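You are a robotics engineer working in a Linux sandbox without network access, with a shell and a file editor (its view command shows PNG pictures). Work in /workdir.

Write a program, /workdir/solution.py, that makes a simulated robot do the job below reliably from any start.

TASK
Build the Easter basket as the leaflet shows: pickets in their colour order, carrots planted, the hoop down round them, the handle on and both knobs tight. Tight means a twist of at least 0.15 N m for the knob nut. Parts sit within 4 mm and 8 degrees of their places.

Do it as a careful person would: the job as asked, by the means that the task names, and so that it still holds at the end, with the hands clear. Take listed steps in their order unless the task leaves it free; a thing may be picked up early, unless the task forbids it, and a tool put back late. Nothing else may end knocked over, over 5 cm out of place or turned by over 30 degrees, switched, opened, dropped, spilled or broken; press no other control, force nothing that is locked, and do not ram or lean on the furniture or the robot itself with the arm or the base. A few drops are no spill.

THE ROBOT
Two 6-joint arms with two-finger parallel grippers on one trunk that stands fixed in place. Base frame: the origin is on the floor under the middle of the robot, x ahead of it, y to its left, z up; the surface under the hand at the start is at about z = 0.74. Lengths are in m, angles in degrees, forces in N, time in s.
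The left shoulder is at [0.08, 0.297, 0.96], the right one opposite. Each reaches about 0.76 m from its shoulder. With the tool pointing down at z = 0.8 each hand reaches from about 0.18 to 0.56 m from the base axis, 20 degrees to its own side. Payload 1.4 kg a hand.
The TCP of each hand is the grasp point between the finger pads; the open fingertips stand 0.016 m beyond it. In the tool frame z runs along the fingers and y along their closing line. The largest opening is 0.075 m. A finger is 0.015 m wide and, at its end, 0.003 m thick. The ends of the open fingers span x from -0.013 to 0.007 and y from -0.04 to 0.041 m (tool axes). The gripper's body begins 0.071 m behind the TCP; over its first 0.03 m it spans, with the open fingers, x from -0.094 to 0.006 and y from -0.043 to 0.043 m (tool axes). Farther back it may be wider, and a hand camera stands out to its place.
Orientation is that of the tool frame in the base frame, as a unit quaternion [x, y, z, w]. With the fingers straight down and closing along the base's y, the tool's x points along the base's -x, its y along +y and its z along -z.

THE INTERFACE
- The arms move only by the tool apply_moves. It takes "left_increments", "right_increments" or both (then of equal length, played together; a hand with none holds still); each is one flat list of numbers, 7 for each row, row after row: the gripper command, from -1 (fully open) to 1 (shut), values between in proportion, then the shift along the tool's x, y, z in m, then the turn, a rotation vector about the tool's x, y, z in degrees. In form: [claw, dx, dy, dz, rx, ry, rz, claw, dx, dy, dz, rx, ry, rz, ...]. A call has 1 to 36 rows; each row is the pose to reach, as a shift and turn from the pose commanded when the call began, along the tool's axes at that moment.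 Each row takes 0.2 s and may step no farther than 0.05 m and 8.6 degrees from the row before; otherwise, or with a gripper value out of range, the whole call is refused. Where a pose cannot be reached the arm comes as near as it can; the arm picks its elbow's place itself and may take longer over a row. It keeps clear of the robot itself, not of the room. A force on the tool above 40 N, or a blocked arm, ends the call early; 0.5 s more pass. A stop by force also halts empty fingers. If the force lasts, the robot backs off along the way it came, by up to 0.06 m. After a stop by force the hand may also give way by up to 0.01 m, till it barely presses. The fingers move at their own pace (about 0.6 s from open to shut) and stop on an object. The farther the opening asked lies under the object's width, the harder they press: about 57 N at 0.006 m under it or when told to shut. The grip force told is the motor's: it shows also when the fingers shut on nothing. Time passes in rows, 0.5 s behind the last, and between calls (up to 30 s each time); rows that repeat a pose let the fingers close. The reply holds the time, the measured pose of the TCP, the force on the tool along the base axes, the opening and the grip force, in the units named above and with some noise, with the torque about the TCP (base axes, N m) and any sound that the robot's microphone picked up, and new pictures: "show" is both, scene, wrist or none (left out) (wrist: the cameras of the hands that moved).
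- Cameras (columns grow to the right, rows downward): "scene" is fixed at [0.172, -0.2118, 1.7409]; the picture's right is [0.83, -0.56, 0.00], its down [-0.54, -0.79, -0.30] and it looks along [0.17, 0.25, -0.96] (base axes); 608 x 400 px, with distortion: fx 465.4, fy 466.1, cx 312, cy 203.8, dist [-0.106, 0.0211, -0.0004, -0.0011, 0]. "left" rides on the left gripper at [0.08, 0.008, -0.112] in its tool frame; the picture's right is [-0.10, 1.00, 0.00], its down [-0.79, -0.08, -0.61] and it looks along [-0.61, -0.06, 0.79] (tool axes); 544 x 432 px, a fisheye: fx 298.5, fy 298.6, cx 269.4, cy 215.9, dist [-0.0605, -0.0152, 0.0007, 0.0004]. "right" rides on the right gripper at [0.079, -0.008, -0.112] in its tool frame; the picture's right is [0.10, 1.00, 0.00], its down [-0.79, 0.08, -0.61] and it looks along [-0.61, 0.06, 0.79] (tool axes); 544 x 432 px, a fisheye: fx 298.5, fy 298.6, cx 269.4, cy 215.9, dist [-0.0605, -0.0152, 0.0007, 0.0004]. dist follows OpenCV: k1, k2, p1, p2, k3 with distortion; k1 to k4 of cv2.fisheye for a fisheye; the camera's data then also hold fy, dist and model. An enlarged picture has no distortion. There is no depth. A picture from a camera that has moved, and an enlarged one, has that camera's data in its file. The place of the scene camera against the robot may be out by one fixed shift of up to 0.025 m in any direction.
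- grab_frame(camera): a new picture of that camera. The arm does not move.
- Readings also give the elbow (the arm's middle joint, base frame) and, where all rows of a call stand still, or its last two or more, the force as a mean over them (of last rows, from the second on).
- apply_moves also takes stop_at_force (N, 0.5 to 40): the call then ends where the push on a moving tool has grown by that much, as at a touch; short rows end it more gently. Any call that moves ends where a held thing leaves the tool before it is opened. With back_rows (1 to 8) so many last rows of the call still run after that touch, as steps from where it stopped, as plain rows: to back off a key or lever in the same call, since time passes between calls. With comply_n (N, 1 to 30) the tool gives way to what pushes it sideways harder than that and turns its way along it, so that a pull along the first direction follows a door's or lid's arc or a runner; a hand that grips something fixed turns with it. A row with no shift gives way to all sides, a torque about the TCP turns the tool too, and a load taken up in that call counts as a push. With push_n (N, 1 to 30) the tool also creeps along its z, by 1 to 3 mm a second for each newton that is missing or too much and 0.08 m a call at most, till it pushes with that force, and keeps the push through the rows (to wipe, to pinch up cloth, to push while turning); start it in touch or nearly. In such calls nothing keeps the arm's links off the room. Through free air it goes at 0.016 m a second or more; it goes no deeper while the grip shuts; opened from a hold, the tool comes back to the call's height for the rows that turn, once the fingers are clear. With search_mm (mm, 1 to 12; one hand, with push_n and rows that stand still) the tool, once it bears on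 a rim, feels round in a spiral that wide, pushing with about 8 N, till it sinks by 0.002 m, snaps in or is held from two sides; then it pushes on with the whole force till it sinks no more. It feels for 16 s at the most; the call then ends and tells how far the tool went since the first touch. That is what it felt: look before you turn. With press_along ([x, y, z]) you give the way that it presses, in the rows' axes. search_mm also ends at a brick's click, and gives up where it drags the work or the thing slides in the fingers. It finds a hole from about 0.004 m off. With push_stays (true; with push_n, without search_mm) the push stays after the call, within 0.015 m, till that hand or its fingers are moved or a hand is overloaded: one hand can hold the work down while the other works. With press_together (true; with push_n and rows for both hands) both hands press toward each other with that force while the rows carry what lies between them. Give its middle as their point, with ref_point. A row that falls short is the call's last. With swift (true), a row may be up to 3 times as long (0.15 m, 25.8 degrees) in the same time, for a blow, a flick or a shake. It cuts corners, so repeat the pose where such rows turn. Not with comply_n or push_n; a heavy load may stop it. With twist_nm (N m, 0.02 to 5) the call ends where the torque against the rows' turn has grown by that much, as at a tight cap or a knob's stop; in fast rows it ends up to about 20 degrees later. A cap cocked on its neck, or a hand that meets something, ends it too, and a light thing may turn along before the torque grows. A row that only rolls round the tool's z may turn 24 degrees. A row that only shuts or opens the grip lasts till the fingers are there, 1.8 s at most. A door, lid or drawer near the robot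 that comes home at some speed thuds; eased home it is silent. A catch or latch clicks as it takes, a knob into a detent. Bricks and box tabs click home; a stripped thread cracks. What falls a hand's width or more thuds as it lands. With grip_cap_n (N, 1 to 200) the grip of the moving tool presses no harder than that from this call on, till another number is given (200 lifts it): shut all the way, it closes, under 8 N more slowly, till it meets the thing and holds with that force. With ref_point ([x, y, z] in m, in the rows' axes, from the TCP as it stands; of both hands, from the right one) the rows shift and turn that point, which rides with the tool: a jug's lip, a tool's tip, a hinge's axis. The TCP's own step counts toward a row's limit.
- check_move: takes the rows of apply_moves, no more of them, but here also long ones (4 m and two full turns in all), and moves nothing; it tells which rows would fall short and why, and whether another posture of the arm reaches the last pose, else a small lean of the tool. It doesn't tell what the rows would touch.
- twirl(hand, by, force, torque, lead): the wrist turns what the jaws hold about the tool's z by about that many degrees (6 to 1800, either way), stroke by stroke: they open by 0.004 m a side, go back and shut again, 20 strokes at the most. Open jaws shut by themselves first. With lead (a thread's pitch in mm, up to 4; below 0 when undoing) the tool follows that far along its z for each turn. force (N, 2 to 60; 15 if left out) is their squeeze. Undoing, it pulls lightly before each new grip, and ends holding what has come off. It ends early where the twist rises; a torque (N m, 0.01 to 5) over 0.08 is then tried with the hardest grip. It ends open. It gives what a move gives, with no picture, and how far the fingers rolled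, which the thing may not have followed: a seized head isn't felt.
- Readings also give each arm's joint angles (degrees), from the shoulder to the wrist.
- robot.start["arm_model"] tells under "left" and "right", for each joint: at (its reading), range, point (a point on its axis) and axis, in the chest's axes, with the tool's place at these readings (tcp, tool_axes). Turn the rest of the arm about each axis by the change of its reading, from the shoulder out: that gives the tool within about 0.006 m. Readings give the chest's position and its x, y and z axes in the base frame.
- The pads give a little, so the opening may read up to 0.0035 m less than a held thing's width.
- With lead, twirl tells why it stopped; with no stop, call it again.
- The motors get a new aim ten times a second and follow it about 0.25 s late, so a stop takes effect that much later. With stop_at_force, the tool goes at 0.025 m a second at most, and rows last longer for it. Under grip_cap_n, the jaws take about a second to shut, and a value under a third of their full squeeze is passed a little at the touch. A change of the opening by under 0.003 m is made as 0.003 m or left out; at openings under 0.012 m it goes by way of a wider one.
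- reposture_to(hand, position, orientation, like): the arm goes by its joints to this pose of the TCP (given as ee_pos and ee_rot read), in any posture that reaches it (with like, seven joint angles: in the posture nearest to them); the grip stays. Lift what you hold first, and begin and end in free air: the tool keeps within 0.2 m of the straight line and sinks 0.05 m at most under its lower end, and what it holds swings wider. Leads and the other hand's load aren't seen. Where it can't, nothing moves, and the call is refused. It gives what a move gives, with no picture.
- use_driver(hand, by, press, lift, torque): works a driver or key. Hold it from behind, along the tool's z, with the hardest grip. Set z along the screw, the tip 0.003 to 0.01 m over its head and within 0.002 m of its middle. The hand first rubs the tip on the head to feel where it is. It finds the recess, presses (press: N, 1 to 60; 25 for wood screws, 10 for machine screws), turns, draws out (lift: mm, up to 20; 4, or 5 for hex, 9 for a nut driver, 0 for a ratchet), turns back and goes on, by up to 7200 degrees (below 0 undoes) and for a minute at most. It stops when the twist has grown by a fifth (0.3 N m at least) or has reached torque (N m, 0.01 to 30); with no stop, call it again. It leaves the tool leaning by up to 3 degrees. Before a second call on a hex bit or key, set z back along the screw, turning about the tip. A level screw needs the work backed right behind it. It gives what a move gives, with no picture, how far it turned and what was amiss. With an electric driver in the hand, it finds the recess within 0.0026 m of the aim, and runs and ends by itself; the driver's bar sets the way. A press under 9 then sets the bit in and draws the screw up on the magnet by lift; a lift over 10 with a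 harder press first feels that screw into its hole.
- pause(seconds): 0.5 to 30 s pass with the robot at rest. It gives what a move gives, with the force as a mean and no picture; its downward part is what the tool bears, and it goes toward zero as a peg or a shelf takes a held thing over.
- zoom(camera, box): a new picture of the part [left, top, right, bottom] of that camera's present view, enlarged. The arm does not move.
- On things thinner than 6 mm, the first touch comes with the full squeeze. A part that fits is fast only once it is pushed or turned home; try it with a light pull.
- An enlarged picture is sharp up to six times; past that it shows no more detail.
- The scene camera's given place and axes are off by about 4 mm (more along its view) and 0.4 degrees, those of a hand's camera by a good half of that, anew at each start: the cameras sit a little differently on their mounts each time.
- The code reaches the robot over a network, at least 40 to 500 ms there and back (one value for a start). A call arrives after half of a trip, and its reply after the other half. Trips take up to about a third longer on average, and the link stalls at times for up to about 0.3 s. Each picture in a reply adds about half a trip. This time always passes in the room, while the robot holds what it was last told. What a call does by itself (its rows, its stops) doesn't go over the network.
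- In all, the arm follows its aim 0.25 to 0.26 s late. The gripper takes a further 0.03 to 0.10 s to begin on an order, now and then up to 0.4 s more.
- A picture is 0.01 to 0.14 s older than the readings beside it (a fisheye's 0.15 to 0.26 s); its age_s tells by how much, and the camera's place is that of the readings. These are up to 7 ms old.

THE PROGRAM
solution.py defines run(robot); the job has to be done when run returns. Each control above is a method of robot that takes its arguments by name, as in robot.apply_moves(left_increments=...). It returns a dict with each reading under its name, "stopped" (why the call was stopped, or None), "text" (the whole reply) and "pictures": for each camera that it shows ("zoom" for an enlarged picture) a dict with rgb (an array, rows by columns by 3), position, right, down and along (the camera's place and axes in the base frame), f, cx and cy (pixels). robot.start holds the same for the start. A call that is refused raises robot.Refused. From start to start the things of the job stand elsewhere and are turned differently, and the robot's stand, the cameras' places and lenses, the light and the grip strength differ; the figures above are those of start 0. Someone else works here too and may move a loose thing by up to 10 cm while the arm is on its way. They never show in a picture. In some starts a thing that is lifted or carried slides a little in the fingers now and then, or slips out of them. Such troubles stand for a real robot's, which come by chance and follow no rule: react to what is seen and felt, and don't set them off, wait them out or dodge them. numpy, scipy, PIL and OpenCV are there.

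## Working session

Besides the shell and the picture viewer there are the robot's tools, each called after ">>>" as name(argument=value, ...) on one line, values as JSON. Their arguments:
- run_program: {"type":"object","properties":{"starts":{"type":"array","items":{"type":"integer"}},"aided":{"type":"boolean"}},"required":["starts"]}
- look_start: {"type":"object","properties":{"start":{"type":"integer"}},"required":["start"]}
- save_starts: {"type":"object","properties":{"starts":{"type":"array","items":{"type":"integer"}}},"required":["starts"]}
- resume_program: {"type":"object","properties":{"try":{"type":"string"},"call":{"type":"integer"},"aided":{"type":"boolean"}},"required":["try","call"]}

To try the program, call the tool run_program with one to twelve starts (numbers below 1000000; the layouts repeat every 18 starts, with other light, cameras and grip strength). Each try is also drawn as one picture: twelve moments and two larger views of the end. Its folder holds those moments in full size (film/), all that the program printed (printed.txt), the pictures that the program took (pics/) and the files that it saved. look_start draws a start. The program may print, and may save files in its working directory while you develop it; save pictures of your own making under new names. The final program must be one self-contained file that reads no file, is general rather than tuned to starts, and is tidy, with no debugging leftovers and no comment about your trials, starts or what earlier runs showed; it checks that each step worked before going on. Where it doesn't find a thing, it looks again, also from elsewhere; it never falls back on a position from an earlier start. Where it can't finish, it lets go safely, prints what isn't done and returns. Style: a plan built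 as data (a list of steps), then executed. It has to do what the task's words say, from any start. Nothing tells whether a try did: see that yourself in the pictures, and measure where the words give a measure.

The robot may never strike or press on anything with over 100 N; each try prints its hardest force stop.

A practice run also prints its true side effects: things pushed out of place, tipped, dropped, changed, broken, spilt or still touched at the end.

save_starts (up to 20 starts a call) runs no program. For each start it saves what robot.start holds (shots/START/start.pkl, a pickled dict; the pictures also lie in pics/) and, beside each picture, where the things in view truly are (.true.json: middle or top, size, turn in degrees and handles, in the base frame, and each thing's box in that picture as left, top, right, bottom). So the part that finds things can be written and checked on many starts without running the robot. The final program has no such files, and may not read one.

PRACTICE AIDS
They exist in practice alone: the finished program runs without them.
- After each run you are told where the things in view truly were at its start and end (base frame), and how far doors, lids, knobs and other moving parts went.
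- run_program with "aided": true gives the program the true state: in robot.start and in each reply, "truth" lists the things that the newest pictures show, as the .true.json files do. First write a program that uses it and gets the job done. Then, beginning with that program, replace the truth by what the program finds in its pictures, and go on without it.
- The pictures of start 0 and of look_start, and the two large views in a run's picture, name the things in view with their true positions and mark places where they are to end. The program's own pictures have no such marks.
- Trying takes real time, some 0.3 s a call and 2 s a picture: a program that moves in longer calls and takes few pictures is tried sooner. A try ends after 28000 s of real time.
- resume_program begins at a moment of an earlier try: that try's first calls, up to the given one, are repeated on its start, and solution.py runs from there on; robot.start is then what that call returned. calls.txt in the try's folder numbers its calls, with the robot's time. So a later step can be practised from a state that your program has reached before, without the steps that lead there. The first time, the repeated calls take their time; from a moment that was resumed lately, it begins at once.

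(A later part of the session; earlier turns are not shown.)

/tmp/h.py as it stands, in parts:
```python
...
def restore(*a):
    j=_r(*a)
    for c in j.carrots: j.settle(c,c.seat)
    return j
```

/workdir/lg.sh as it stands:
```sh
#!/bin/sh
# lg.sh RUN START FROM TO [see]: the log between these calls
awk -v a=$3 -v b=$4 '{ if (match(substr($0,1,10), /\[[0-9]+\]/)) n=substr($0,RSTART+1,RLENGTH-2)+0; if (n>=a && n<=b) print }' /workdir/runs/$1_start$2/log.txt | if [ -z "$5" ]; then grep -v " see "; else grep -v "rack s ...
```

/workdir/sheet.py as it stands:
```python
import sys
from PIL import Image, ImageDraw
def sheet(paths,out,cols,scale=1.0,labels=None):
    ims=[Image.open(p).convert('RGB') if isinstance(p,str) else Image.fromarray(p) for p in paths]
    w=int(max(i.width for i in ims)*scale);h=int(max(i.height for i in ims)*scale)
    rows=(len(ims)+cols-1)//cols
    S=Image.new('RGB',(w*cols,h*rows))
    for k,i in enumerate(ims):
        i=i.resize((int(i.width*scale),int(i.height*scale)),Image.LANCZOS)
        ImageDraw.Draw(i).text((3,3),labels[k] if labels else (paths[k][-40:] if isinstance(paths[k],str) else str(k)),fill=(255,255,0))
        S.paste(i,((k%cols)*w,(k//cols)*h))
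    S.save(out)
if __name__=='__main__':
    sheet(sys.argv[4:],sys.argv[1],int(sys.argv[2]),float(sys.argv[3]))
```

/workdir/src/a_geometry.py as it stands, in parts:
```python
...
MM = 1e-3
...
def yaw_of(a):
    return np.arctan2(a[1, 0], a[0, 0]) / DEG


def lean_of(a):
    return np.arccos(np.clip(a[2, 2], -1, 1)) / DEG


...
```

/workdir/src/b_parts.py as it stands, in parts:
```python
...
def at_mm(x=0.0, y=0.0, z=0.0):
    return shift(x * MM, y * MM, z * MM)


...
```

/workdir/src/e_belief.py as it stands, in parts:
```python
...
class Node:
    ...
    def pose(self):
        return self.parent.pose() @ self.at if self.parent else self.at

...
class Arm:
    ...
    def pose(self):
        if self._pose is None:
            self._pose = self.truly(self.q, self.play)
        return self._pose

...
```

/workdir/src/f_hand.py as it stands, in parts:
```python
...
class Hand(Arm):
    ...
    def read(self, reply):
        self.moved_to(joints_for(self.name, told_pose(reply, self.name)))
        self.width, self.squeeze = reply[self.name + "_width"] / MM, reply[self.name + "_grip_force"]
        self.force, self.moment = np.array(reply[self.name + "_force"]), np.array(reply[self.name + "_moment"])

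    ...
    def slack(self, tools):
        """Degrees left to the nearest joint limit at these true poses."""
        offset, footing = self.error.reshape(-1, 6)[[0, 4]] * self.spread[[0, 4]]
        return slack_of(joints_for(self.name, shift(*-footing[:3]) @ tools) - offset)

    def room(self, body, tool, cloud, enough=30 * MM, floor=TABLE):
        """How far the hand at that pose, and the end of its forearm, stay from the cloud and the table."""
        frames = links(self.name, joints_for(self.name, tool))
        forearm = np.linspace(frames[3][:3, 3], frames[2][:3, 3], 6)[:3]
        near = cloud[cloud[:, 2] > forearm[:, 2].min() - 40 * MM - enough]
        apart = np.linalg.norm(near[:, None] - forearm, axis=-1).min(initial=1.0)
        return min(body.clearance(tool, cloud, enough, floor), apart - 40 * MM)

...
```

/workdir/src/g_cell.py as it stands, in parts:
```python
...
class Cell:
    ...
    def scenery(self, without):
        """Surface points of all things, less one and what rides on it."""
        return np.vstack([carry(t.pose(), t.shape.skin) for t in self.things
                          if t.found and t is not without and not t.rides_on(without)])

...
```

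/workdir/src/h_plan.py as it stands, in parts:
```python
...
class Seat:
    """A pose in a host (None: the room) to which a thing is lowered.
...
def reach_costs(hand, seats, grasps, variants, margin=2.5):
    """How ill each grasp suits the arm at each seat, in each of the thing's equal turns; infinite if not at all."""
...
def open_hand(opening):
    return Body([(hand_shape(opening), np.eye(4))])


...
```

```bash
cd /workdir; ./lg.sh 046 117 199 219 see | grep see | cut -c1-110 | grep -v "nut\|hoop\|handle"; d=runs/046_start117/ov; python3 sheet.py v/a.png 4 0.5 $d/199.jpg $d/203.jpg $d/205.jpg $d/208.jpg $d/211.jpg $d/213.jpg $d/216.jpg $d/220.jpg 2>&1 | tail -1
```

```text
 [199] see r carrot share 0.84/0.85 n 91 moved [-0.4 -1.1 0.5 -0.9 1.2 0.]
 [199] see r carrot share 0.84/0.87 n 91 moved [0.1 -1. -0.8 -1.4 2.4 -0.4]
 [203] see r carrot share 0.93/0.93 n 76 moved [0.7 -0.8 1.5 -1.4 -0.6 -0.1]
 [205] see r base share 0.98/0.99 n 241 moved [0.9 -0.5 1.5 0.3 0.1 0.1]
 [205] see r carrot share 0.65/0.95 n 23 moved [9.1 0.8 -8.4 1.5 -11.5 0.]
 [208] see r carrot share 0.85/0.92 n 79 moved [-10.9 -1.1 -2.7 -1.3 9.6 -0.]
 [208] see r base share 0.92/0.92 n 41 moved [-0.4 0.7 0.2 -0.1 0. 0.]
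 [211] see r base share 0.95/0.97 n 405 moved [0.8 1.3 -0.2 0.3 0.3 0.3]
 [211] see r carrot share 0.90/0.95 n 80 moved [1.1 0.2 -2.9 -0.1 2.1 0.]
 [213] see r base share 0.99/0.99 n 55 moved [0.5 -1.3 1.6 -0.3 -0.1 -0.]
 [213] see r carrot share 0.96/1.00 n 51 moved [-3.5 0. 6.5 -1. 8.2 -0.]
 [216] see r base share 0.97/0.97 n 39 moved [-0.8 1.3 0.5 -0.1 -0.1 -0.]
 [216] see r carrot share 1.00/1.00 n 39 moved [-2.1 -0. 2.7 -0. 2.1 0.]
 [218] see r base share 0.96/0.97 n 37 moved [-1.8 0.3 0.5 -0.1 0. -0.1]
 [218] see r carrot share 0.99/0.99 n 34 moved [-0.6 -0. 1.7 -0. 0.5 0.]
```

View /workdir/v/a.png

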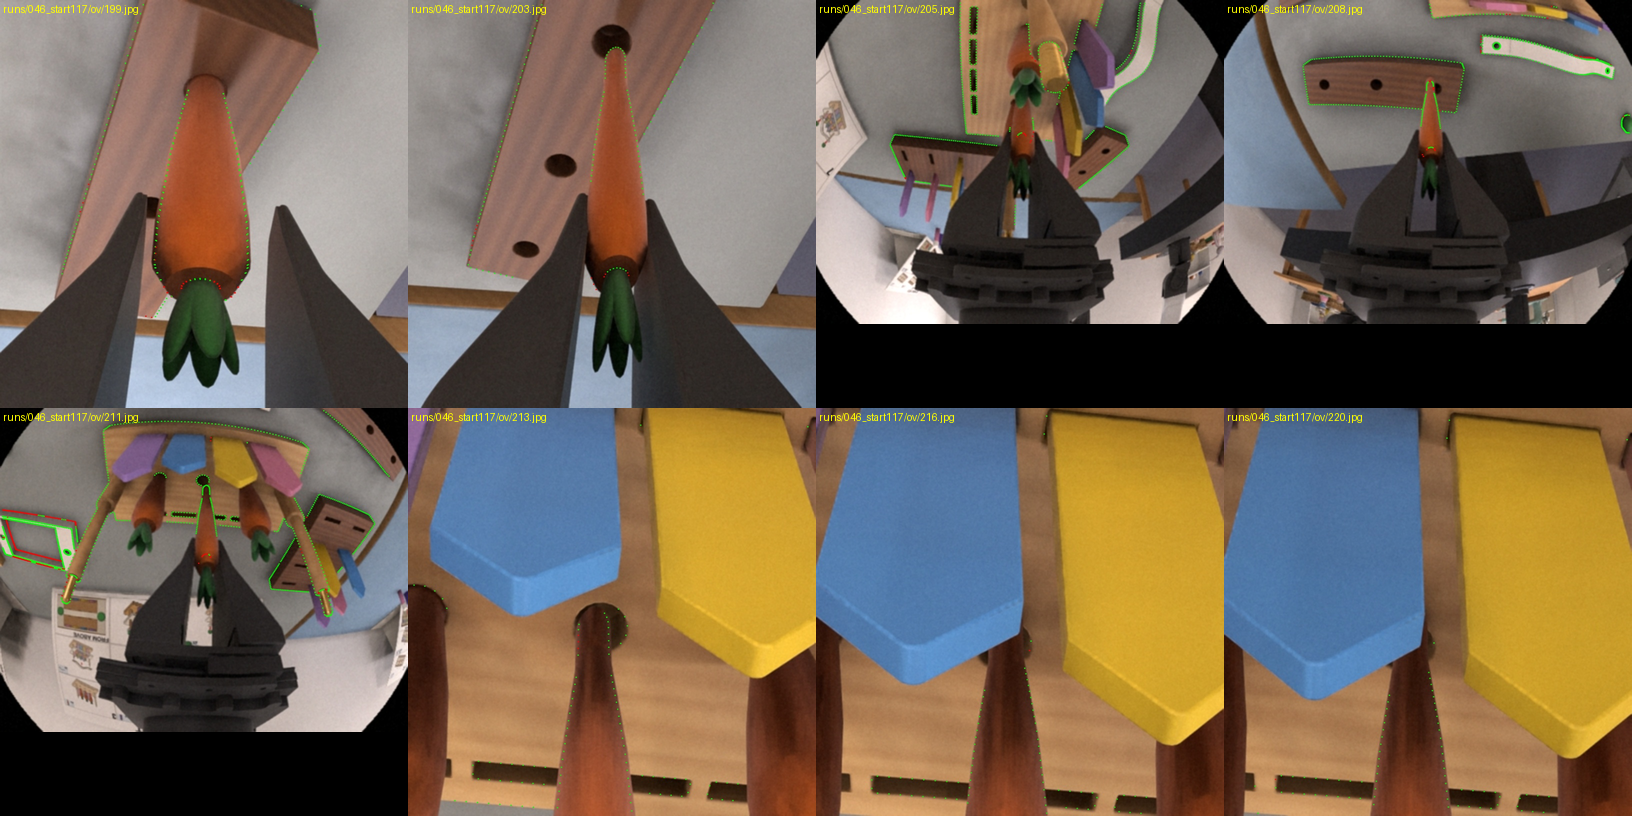

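```bash
cd /workdir; ls runs/046_start121/cp | tr '\n' ' '; cat > dev/q7.py <<'EOF'
exec(open('/workdir/dev/q2.py').read().split('for f in sys')[0])
job=restore(R,'/workdir/runs/046_start121/cp/352.pkl')
th=job.loose[4]; P(th.pose()[:3,3],yaw_of(th.pose()),lean_of(th.pose()))
G=th.kind.grasps; V=th.kind.variants; seat=Seat(None,th.pose()); cl=job.cell.scenery(th)
for h in job.hands:
    c=reach_costs(h,[seat],G,V,-99)[0]
    for g in range(len(G)):
        for v in range(2):
            t=th.pose()@V[v]@G[g].at; sl=min(h.slack(np.array([t,t@at_mm(z=-G[g].approach),at_mm(z=16)@t])))
            if sl>-2: P(h.name,'tilt',g//7*5,'roll',(0, -10, 10, -20, 20, -30, 30)[g%7],v,'slack %.1f'%sl,'cost %.1f'%c[g,v],'room %.1f %.1f'%tuple(h.room(open_hand(32),t@at_mm(z=-b),cl,floor=-1)/MM for b in (0,G[g].approach)))
EOF
python3 dev/q7.py | head -40; grep -n "short" runs/046_start11[01]/log.txt | cut -c1-420;  grep -n -B3 "not found" runs/046_start109/log.txt | cut -c1-120; grep "see . handle" runs/046_start109/log.txt | head -24 | cut -c1-90
```

```text
102.pkl 127.pkl 163.pkl 188.pkl 19.pkl 211.pkl 234.pkl 255.pkl 275.pkl 302.pkl 352.pkl 60.pkl 83.pkl [ 0.179 -0.052  0.74 ] -83.35105306501218 0.09585647828259296
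left tilt 0 roll 0 0 slack 43.5 cost 0.0 room -14.7 -2.8
left tilt 0 roll -10 0 slack 39.9 cost 1.3 room -14.2 -7.0
left tilt 0 roll 10 0 slack 45.7 cost 1.3 room -14.7 -8.8
left tilt 0 roll -20 0 slack 34.8 cost 2.5 room -7.8 -3.6
left tilt 0 roll 20 0 slack 46.5 cost 2.5 room -18.8 -14.9
left tilt 0 roll -30 0 slack 28.0 cost 3.8 room 3.5 9.8
left tilt 0 roll 30 0 slack 45.7 cost 3.8 room -26.5 -15.3
left tilt 5 roll 0 0 slack 51.1 cost 0.3 room -13.3 -5.5
left tilt 5 roll -10 0 slack 47.4 cost 1.5 room -11.6 -5.0
left tilt 5 roll 10 0 slack 53.3 cost 1.5 room -12.2 -8.4
left tilt 5 roll -20 0 slack 42.0 cost 2.8 room -7.1 -3.6
left tilt 5 roll 20 0 slack 54.0 cost 2.8 room -16.0 -14.4
left tilt 5 roll -30 0 slack 34.8 cost 4.0 room 2.4 9.8
left tilt 5 roll 30 0 slack 51.3 cost 4.0 room -23.3 -23.6
left tilt 10 roll 0 0 slack 58.7 cost 0.5 room -11.9 -5.5
left tilt 10 roll -10 0 slack 54.8 cost 1.8 room -12.2 -5.8
left tilt 10 roll 10 0 slack 61.0 cost 1.8 room -12.6 -9.4
left tilt 10 roll -20 0 slack 49.1 cost 3.0 room -8.0 -5.1
left tilt 10 roll 20 0 slack 56.1 cost 3.0 room -14.5 -14.1
left tilt 10 roll -30 0 slack 41.5 cost 4.3 room 2.4 8.6
left tilt 10 roll 30 0 slack 51.0 cost 4.3 room -20.5 -22.5
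left tilt 15 roll 0 0 slack 60.0 cost 0.8 room -12.8 -6.3
left tilt 15 roll -10 0 slack 62.2 cost 2.0 room -14.7 -5.4
left tilt 15 roll 10 0 slack 58.1 cost 2.0 room -13.0 -8.7
left tilt 15 roll -20 0 slack 56.2 cost 3.3 room -8.9 -6.3
left tilt 15 roll 20 0 slack 56.1 cost 3.3 room -14.4 -14.1
left tilt 15 roll -30 0 slack 48.0 cost 4.5 room 1.6 8.4
left tilt 15 roll 30 0 slack 50.8 cost 4.5 room -19.1 -22.7
left tilt 20 roll 0 0 slack 53.2 cost 1.0 room -14.7 -9.0
left tilt 20 roll -10 0 slack 56.9 cost 2.3 room -14.2 -5.9
left tilt 20 roll 10 0 slack 51.3 cost 2.3 room -14.8 -11.4
left tilt 20 roll -20 0 slack 61.8 cost 3.5 room -10.1 -6.7
left tilt 20 roll 20 0 slack 51.4 cost 3.5 room -14.3 -14.5
left tilt 20 roll -30 0 slack 52.4 cost 4.8 room 0.4 7.6
left tilt 20 roll 30 0 slack 50.5 cost 4.8 room -19.0 -23.7
left tilt 25 roll 0 0 slack 46.6 cost 1.3 room -15.0 -11.3
left tilt 25 roll -10 0 slack 50.5 cost 2.5 room -14.0 -10.4
left tilt 25 roll 10 0 slack 44.8 cost 2.5 room -14.1 -14.5
left tilt 25 roll -20 0 slack 56.2 cost 3.8 room -9.9 -8.4
runs/046_start110/log.txt:926:Trying again: the right arm stopped: it fell short.
runs/046_start111/log.txt:1322:Trying again: the right arm stopped: it fell short.
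198-   [35] see r handle share 0.31/0.44 n 182 moved [-3.3 16.3 -7.6 -1.  -0.1 -3.8]
199-   [35] see r handle share 0.34/0.43 n 237 moved [-15.   -5.2  13.4   5.   -5.7   1.2]
200-[36] t93 r travel [ 0.25 -0.45  1.  ] err [ 3.4 -3.1  2.2  0.7 -1.  -0.2] F [ 0.9 -0.4  0.9] M [-0.05 -0.03  0.05] w
201:Trying again: not found: handle.
   [2] see s handle share 0.40/0.82 n 241 moved [-3.7  3.2 -4.7  0.2  0.4  2. ]
   [2] see s handle share 0.42/0.81 n 237 moved [ 9.7  2.5  9.2 -0.1  1.8 -1.5]
   [2] see s handle share 0.45/0.66 n 270 moved [-1.1  7.2 -8.9 16.   1.6  1.3]
   [2] see s handle share 0.41/0.69 n 270 moved [-1.4  5.3 -3.4 15.4  0.   1.2]
   [3] see s handle share 0.42/0.65 n 270 moved [ 1.3  5.5 -0.9 15.9 -0.1  1.2]
   [3] see s handle share 0.42/0.78 n 264 moved [-6.3  0.4 -2.4 16.9 -0.3  1.2]
   [3] see s handle share 0.45/0.66 n 270 moved [ -1.6  11.1 -11.2  15.    2.5   4.9]
   [3] see s handle share 0.43/0.61 n 270 moved [ 1.5  8.9 -0.8 15.9  0.9  4.7]
   [4] see s handle share 0.41/0.69 n 270 moved [-0.9  5.8 -3.8 15.3  0.1  1.2]
   [4] see s handle share 0.38/0.71 n 264 moved [-6.9  3.3 -1.  13.2 -0.3  1.1]
   [4] see s handle share 0.43/0.64 n 270 moved [-5.2  8.   0.1 15.9  0.2  4.5]
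   [4] see s handle share 0.46/0.66 n 270 moved [ 1.6  9.3 -7.5 15.4  1.9  4.7]
   [6] see r handle share 0.28/0.33 n 226 moved [-4.6  9.6 27.7 -5.5 -0.1  4.2]
   [6] see r handle share 0.32/0.32 n 147 moved [-3.2 -6.  -7.7 -0.2  2.8 -8.3]
   [8] see r handle share 0.33/0.42 n 72 moved [-1.1  2.8 24.2 -0.7  0.6 13. ]
   [8] see r handle share 0.20/0.25 n 184 moved [ 8.8 -9.4 22.9  0.7 -1.3  0.9]
   [8] see r handle share 0.22/0.22 n 95 moved [ -6.8 -19.6   0.5  -0.5  -0.5  17.9]
   [8] see r handle share 0.19/0.29 n 111 moved [-15.   -6.7   8.3   2.5  -8.5   3.1]
   [10] see r handle share 0.24/0.61 n 223 moved [  4.4 -12.6  18.6   2.4   0.1   1.7]
   [10] see r handle share 0.30/0.45 n 233 moved [ -0.    9.8 -10.8   6.4   0.5   4.3]
   [10] see r handle share 0.39/0.46 n 138 moved [-2.7  3.3 -6.  -0.5  1.3  3.5]
   [10] see r handle share 0.37/0.88 n 111 moved [ 1.8 -7.9  7.6 -2.4 -0.3  7.5]
   [13] see l handle share 0.46/0.60 n 198 moved [ 7.5 -5.4 11.2 -1.4  2.   0.1]
   [13] see l handle share 0.32/0.49 n 96 moved [-0.2 10.9 -9.7 -5.   5.8  7.3]Exception ignored on flushing sys.stdout:
BrokenPipeError: [Errno 32] Broken pipe
```

```bash
cd /workdir && wc -l src/*.py && cat src/a_geometry.py src/b_parts.py
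```

```text
   221 src/a_geometry.py
   160 src/b_parts.py
   335 src/c_sight.py
    54 src/d_arm.py
   219 src/e_belief.py
   208 src/f_hand.py
   150 src/g_cell.py
   171 src/h_plan.py
   176 src/i_job.py
   277 src/j_hands.py
   233 src/k_build.py
    11 src/z_main.py
  2215 total
import collections
import contextlib
import copy
import functools
import itertools

import cv2
import numpy as np
from scipy.linalg import block_diag
from scipy.optimize import linear_sum_assignment
from scipy.spatial import ConvexHull, cKDTree
from scipy.spatial.transform import Rotation

MM = 1e-3
DEG = np.pi / 180
TABLE = 0.74
WOOD = 6000.0  # N per cubic metre
HANDS = ("left", "right")


# ---------------------------------------------------------------- poses

def pose(rotation=None, position=None):
    out = np.eye(4)
    if rotation is not None:
        out[:3, :3] = rotation
    if position is not None:
        out[:3, 3] = position
    return out


def shift(x=0.0, y=0.0, z=0.0):
    return pose(None, (x, y, z))


def turn(vector):
    return cv2.Rodrigues(np.asarray(vector, float))[0]


def turn_vector(rotation):
    return Rotation.from_matrix(rotation).as_rotvec()


def about(axis, degrees):
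    return pose(turn(np.eye(3)["xyz".index(axis)] * degrees * DEG))


def inverse(a):
    return pose(a[:3, :3].T, -a[:3, :3].T @ a[:3, 3])


def carry(a, points):
    return np.asarray(points) @ a[:3, :3].T + a[:3, 3]


def nudged(a, step):
    """The pose a, shifted by step[:3] and turned by step[3:] in its own axes."""
    return a @ pose(turn(step[3:]), step[:3])


def gap(a, b):
    """The step that nudges a into b."""
    d = inverse(a) @ b
    return np.r_[d[:3, 3], turn_vector(d[:3, :3])]


def blend(a, b, part):
    return nudged(a, gap(a, b) * part)


def lying(x, y, yaw, z=TABLE):
    return shift(x, y, z) @ about("z", yaw)


def spun(a, point, degrees):
    """The pose a, turned clockwise about the upright through a point."""
    return shift(*point) @ about("z", -degrees) @ shift(*-point) @ a


def yaw_of(a):
    return np.arctan2(a[1, 0], a[0, 0]) / DEG


def lean_of(a):
    return np.arccos(np.clip(a[2, 2], -1, 1)) / DEG


def wrapped(degrees, period=360):
    return (degrees + period / 2) % period - period / 2


def unit(v):
    return v / (np.linalg.norm(v, axis=-1, keepdims=True) + 1e-12)


# ---------------------------------------------------------------- shapes

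def block(x, y, z):
    return np.array(list(itertools.product(x, y, z)), float)


def ring(radius, z, x=0.0, y=0.0, n=24):
    a = np.arange(n) * 2 * np.pi / n
    return np.c_[x + radius * np.cos(a), y + radius * np.sin(a), np.full(n, float(z))]


def lathe(profile, x=0.0, y=0.0, n=24):
    return np.vstack([ring(r, z, x, y, n) for r, z in profile])


def extruded(outline, y0, y1):
    return np.array([(x, y, z) for x, z in outline for y in (y0, y1)], float)


def rectangle(x, y, z, length, width):
    corners = ((-1, -1), (1, -1), (1, 1), (-1, 1))
    return np.array([(x + i * length / 2, y + j * width / 2, z) for i, j in corners])


class Solid:
    """A convex piece of one paint, from its corners in mm."""

    def __init__(self, paint, corners):
        self.paint = paint
        hull = ConvexHull(corners * MM)
        self.corners, self.weight = hull.points[hull.vertices], hull.volume * WOOD
        self.planes = np.unique(hull.equations.round(6), axis=0)
        self.middle = (self.corners.min(0) + self.corners.max(0)) / 2
        self.radius = np.linalg.norm(self.corners - self.middle, axis=1).max()
        self.faces, self.edges = hull.points[hull.simplices], []
        normals = hull.equations[:, :3]
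        for i, (face, others) in enumerate(zip(hull.simplices, hull.neighbors)):
            for k, j in enumerate(others):
                if i < j and normals[i] @ normals[j] < 0.99999:
                    self.edges.append((*hull.points[np.delete(face, k)], normals[i], normals[j]))

    def distance(self, points):
        return (points @ self.planes[:, :3].T + self.planes[:, 3]).max(-1)

    def crossing(self, eye, rays, grown):
        """Where the lines eye + t * rays enter and leave the solid, grown by that much."""
        rate = rays @ self.planes[:, :3].T
        t = (grown - self.planes[:, :3] @ eye - self.planes[:, 3]) / np.where(abs(rate) < 1e-9, 1e-9, rate)
        return np.where(rate < 0, t, -np.inf).max(1), np.where(rate >= 0, t, np.inf).min(1)


class Shape:
    """A rigid thing: convex solids, and the rims of upright holes (corners in mm, anticlockwise).

    Its girth is known to within `give`. Glossy faces lose their colour at a grazing sight.
    """

    def __init__(self, solids, holes=(), spacing=3 * MM, grain=4 * MM, give=0.1 * MM, glossy=False):
        self.solids, self.grain, self.grazing = solids, grain, 0.17 * glossy
        rows = []
        for solid in solids:
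            for a, b, *faces in solid.edges:
                lower, upper = sorted(faces, key=lambda normal: normal[2])
                crease = solid.paint == "white" and upper[2] > 0.5 and lower[2] < 0.3
                rows += [(p, unit(b - a), upper, lower, solid, crease) for p in self._along(a, b, spacing)]
        outside = len(rows)
        for solid, rim in holes:
            for a, b in zip(rim * MM, np.roll(rim, -1, 0) * MM):
                wall = np.cross((0, 0, 1), unit(b - a))
                rows += [(p, unit(b - a), (0, 0, 1), wall, solid, True) for p in self._along(a, b, spacing)]
        self.point, self.tangent, self.face, self.other = (np.array([r[k] for r in rows], float) for k in range(4))
        self.owner = np.array([solids.index(r[4]) for r in rows])
        self.rim, self.hole = np.array([r[5] for r in rows]), np.arange(len(rows)) >= outside
        self.paint = np.array([r[4].paint for r in rows])
        self.exposed = np.ones(len(rows), bool)
        for k, solid in enumerate(solids):
            self.exposed &= (self.owner == k) | (solid.distance(self.point) > 0.2 * MM)
        self.corners = np.vstack([s.corners for s in solids])
        self.middle = (self.corners.min(0) + self.corners.max(0)) / 2
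        self.size = np.linalg.norm(np.ptp(self.corners, axis=0))
        self.swelling = 1 + np.array([1, 1, 0]) * give / abs(self.corners).max(0)

    @staticmethod
    def _along(a, b, spacing):
        n = max(1, round(np.linalg.norm(b - a) / spacing))
        return a + np.outer((np.arange(n) + 0.5) / n, b - a)

    def skin(self):
        """Points all over the surface, about a grain apart."""
        points = [self.corners]
        for a, b, c in (face for solid in self.solids for face in solid.faces):
            n = int(max(np.linalg.norm(b - a), np.linalg.norm(c - a)) / self.grain) + 1
            u, v = np.nonzero(np.add.outer(np.arange(n + 1), np.arange(n + 1)) <= n)
            points.append(a + np.outer(u, b - a) / n + np.outer(v, c - a) / n)
        points = np.vstack(points)
        return points[np.unique(np.floor(points / self.grain), axis=0, return_index=True)[1]]

    def outline(self, eye):
        """The edge samples that can show against something else, as seen from eye."""
        sight = unit(eye - self.point)
        a, b = (self.face * sight).sum(1), (self.other * sight).sum(1)
        border = (a * b < 0) & ~self.hole & (np.maximum(a, b) > self.grazing)
        index = np.flatnonzero(self.exposed & (border | (self.rim & (a > 0.2))))
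        outward = self.other[index] + self.face[index] * ~(self.rim & (a > 0))[index, None]
        across = unit(np.cross(self.tangent[index], sight[index]))
        return index, across * np.sign((across * outward).sum(1))[:, None]


class Body:
    """Shapes that move together, each at its place in the body's axes."""

    def __init__(self, parts):
        planes = [s.planes @ inverse(at) for shape, at in parts for s in shape.solids]
        self.planes = np.vstack(planes).astype(np.float32)
        self.first = np.cumsum([0] + [len(p) for p in planes[:-1]])
        self.corners = np.vstack([carry(at, shape.corners) for shape, at in parts])
        self.low, self.high = self.corners.min(0), self.corners.max(0)

    def clearance(self, at, cloud, enough=30 * MM, floor=TABLE):
        """How far the body at that pose stays from the cloud's points and the table."""
        lowest = (self.corners @ at[2, :3]).min() + at[2, 3]
        points = carry(inverse(at), cloud[cloud[:, 2] > lowest - enough])
        points = points[((points > self.low - enough) & (points < self.high + enough)).all(1)]
        distances = self.planes[:, :3] @ points.T.astype(np.float32) + self.planes[:, 3:]
        return min(np.maximum.reduceat(distances, self.first).min(initial=enough), lowest - floor)


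# ---------------------------------------------------------------- the kit (mm)

PLATE, HOLE_DEPTH = 18.0, 12.0
POST_X, SHOULDER, POST_TOP, STUD_TOP = 78.0, 64.0, 135.0, 152.0
ROW_Y, SLOT_X, HOLE_X = 43.0, (-46.5, -15.5, 15.5, 46.5), (-40.0, 0.0, 40.0)
PICKET_LENGTH, HANDLE_FOOT, PITCH = 91.0, 8.0, 1.0
COLOURS = ("pink", "yellow", "blue", "lilac")
DOWN = pose(np.diag([-1.0, 1.0, -1.0]))


def at_mm(x=0.0, y=0.0, z=0.0):
    return shift(x * MM, y * MM, z * MM)


RACK_SLOTS = [at_mm(x, y, 6) @ about("z", 90) for x in (-66, -22, 22, 66) for y in (-26, 26)]
RACK_HOLES = [at_mm(x, 0, 6) for x in (-56, 0, 56)]


def base_shape():
    plate = Solid("wood", block((-92, 92), (-54, 54), (0, PLATE)))
    solids = [plate]
    for x in (-POST_X, POST_X):
        solids += [Solid("wood", lathe(((8.5, PLATE), (8.5, SHOULDER)), x)),
                   Solid("wood", lathe(((5.15, SHOULDER), (5.15, POST_TOP - 0.4)), x)),
                   Solid("brass", lathe(((2.9, POST_TOP), (2.9, STUD_TOP - 1.5), (1.8, STUD_TOP)), x))]
    holes = [(plate, rectangle(x, y, PLATE, 25.8, 5.7)) for x in SLOT_X for y in (-ROW_Y, ROW_Y)]
    return Shape(solids, holes + [(plate, ring(6, PLATE, x, n=16)) for x in HOLE_X])


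def picket_shape(colour):
    outline = ((-12.5, 0), (12.5, 0), (12.5, 77.3), (0, PICKET_LENGTH), (-12.5, 77.3))
    return Shape([Solid(colour, extruded(outline, -2.5, 2.5))], spacing=1.5 * MM, glossy=True)


def hoop_shape():
    ends = [Solid("white", block((s * 64.2, s * 92), (-47, 47), (0, 14))) for s in (-1, 1)]
    rails = [Solid("white", block((-92, 92), (s * 47, s * 51.5), (0, 14))) for s in (-1, 1)]
    return Shape(ends + rails, [(end, ring(5.9, 14, s * POST_X)) for end, s in zip(ends, (-1, 1))])


def handle_shape():
    ends = [Solid("white", block((s * 64, s * 92), (-9, 9), (0, HANDLE_FOOT))) for s in (-1, 1)]
    xs = np.linspace(-64, 64, 17)
    zs = 26 * np.cos(xs / 64 * np.pi / 2) ** 2
    arch = [Solid("white", extruded(((a, c), (b, d), (a, c + HANDLE_FOOT), (b, d + HANDLE_FOOT)), -9, 9))
            for a, b, c, d in zip(xs, xs[1:], zs, zs[1:])]
    return Shape(ends + arch, [(end, ring(3.65, HANDLE_FOOT, s * POST_X)) for end, s in zip(ends, (-1, 1))])


def nut_shape():
    profile = ((9.3, 0), (13.5, 4.6), (13.5, 15.7), (9.75, 21), (4, 23))
    return Shape([Solid("green", lathe(profile, n=32))], spacing=1.5 * MM)


@functools.lru_cache(maxsize=None)
def carrot_shape(opening=None):
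    """The felt carrot; fingers at that opening (mm) flatten it along its y."""
    flat = (1, np.clip((opening + 1.7) / 24, 0.4, 1) if opening else 1, 1)
    root = Solid("carrot", lathe(((4.85, 12), (7.35, 26), (9.2, 38), (11.5, 63), (11.5, 74.3), (8.6, 80.5))) * flat)
    peg = Solid("carrot", lathe(((4.85, 0), (4.85, 12))) * flat)
    leaves = Solid("green", lathe(((4.2, 80.5), (10.5, 95), (10.5, 103)), n=10) * flat)
    shape = Shape([root, peg, leaves], [(root, ring(4.7, 80.5) * flat)], spacing=2 * MM, give=(0.7 if opening else 0.25) * MM)
    shape.exposed &= shape.paint == "carrot"
    return shape


def rack_shape(length, width):
    return Shape([Solid("rack", block((-length / 2, length / 2), (-width / 2, width / 2), (0, 18.7)))])


def trunk_shape():
    """What the hands must keep out of near the robot itself, in the base frame."""
    shoulders = [lathe(((70, 885), (70, 1070)), 60, y, n=12) for y in (-300, 300)]
    solids = [block((100, 178), (-500, 500), (835, 885)), lathe(((60, 885), (60, 1200)), n=8), *shoulders]
    return Shape([Solid("trunk", corners) for corners in solids], spacing=1.0, grain=14 * MM)


def backdrop_shape():
    """The room that the leaning leaflet may take up behind the kit."""
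    return Shape([Solid("leaflet", extruded(((0, 0), (150, 260), (152, 259), (2, 0)), -450, 450))], spacing=1.0, grain=14 * MM)


@functools.lru_cache(maxsize=None)
def hand_shape(opening):
    """The fingers at an opening in mm, the gripper's body, the wrist and the camera, in tool axes."""
    knee, waist, root = ((-21, -4, 0, 5), (6, -10.5, 0, 7.5)), (-48, -28, 2.7, 14), (-48, -60, 4, 24)
    pieces = (((-3, 16, 0, 2.8), (6, 16, 0, 2.8), *knee),
              (*knee, waist, root, (6, -50, 3, 24), (6, -60, 4, 24)),
              (waist, root, (-72, -42, 3, 20), (-96, -47, 4, 24), (-96, -60, 4, 24)))
    corners = [np.array([(x, side * (opening / 2 + y), z) for x, z, *ys in piece for y in ys])
               for side in (-1, 1) for piece in pieces]
    wide = max(opening / 2 + 24, 37)
    corners += [block((-96, 6), (-wide, wide), (-71, -60)), block((-94, 6), (-43, 43), (-101, -71)),
                lathe(((38, -205), (38, -101)), -44, n=8), block((-10, 70), (-12, 12), (-140, -112)),
                block((68, 104), (-24, 24), (-140, -114))]
    shape = Shape([Solid("finger", c) for c in corners], spacing=2.5 * MM, grain=9 * MM)
    shape.exposed &= (shape.point[:, 2] > -36 * MM) & (shape.point[:, 0] > -45 * MM)
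    return shape


def grasp_frame(yaw=0.0, tilt=0.0, roll=0.0):
    """Fingers down, the camera looking toward `yaw`, the tips then swung forward by `tilt` and aside by `roll`."""
    return about("z", yaw) @ about("y", -tilt) @ about("x", roll) @ DOWN


class Grasp:
    """A way to hold a thing: the fingertips reach `past` mm beyond `point`, where it is `width` mm thick."""

    def __init__(self, point, frame, past, width, cost=0.0, squash=0.0, spare=14.0, rough=False):
        self.at = at_mm(*point) @ frame @ at_mm(z=past - 16)
        self.width, self.cost, self.rough = width - squash, cost, rough
        self.open, self.shut, self.approach = width + spare, self.width - 3 if squash else 0, 35.0
        self.holding = self.width - 3.5, width + 3 + 4 * rough


class Kind:
    """A sort of thing: its shape, the turns that leave it the same, how it comes to lie and how it is held."""

    def __init__(self, name, shape, turns, rests=(), grasps=()):
        self.name, self.shape, self.grasps = name, shape, list(grasps)
        self.paint = shape.solids[0].paint
        self.variants = np.array([about("z", a) for a in np.arange(turns) * 360 / turns])
        self.round = turns > 2
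        self.rests = [self.grounded(rest) for rest in (np.eye(4), *rests)]
        for grasp in self.grasps:
            x, y, z = carry(inverse(grasp.at), shape.skin).T / MM
            grasp.approach = max(grasp.approach, 30 - z[(abs(x + 3) < 12) & (abs(y) < 20)].min())

    def grounded(self, rest):
        """Turned like that, with its middle over the origin and its lowest point at height 0."""
        x, y, _ = carry(rest, self.shape.middle)
        return shift(-x, -y, -carry(rest, self.shape.corners)[:, 2].min()) @ rest


def kinds():
    tilts = range(0, 50, 5)
    by_faces = [Grasp((0, 0, 77), grasp_frame(0, t), 10, 5, abs(t - 8) / 25) for t in range(-15, 50, 5)]
    by_edges = [Grasp((0, 0, 60), grasp_frame(90, t), 8, 25, abs(t - 10) / 30, rough=True) for t in tilts]
    by_edges += [Grasp((0, 0, 60), grasp_frame(90, t), past, 25, 2, rough=True) for t, past in ((-90, 1.5), (-55, -2), (-45, -3.5), (65, 0.5), (90, 1.5))]
    made = [Kind(colour + " picket", picket_shape(colour), 2, [about("x", 90)], by_faces + by_edges) for colour in COLOURS]
    made += [
        Kind("carrot", carrot_shape(), 24, [about("x", 83)],
             [Grasp((0, 0, 68), grasp_frame(0, t), 6, 22.5, abs(t - 10) / 40, squash=9, spare=9.5) for t in range(-50, 75, 10)]),
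        Kind("hoop", hoop_shape(), 2, [],
             [Grasp((0, 49.25, 7), grasp_frame(yaw, t), 4 - t / 12, 4.5, t / 20) for yaw in (0, 180) for t in tilts]),
        Kind("handle", handle_shape(), 2, [about("x", 90), about("x", 180) @ about("y", 21)],
             [Grasp((0, 0, 30), grasp_frame(0, t, roll), 8, 18, t / 20 + abs(roll) / 8, rough=roll != 0)
              for t in tilts for roll in (0, -10, 10, -20, 20, -30, 30)]),
        Kind("knob nut", nut_shape(), 24, [about("x", 90), about("x", 180)],
             [Grasp((0, 0, 10), grasp_frame(0, t), 6.5 - t / 15, 27, abs(t - 5) / 20) for t in range(-45, 60, 5)]),
        Kind("base", base_shape(), 2, [],
             [Grasp((x, 0, 118), grasp_frame(yaw, t), 10, 10.4, t / 30)
              for x in (-POST_X, POST_X) for yaw in range(0, 360, 15) for t in range(0, 60, 10)]),
        Kind("picket rack", rack_shape(170, 100), 2),
        Kind("carrot rack", rack_shape(160, 48), 2),
        Kind("trunk", trunk_shape(), 1),
        Kind("backdrop", backdrop_shape(), 1)]
    return {kind.name: kind for kind in made}
```

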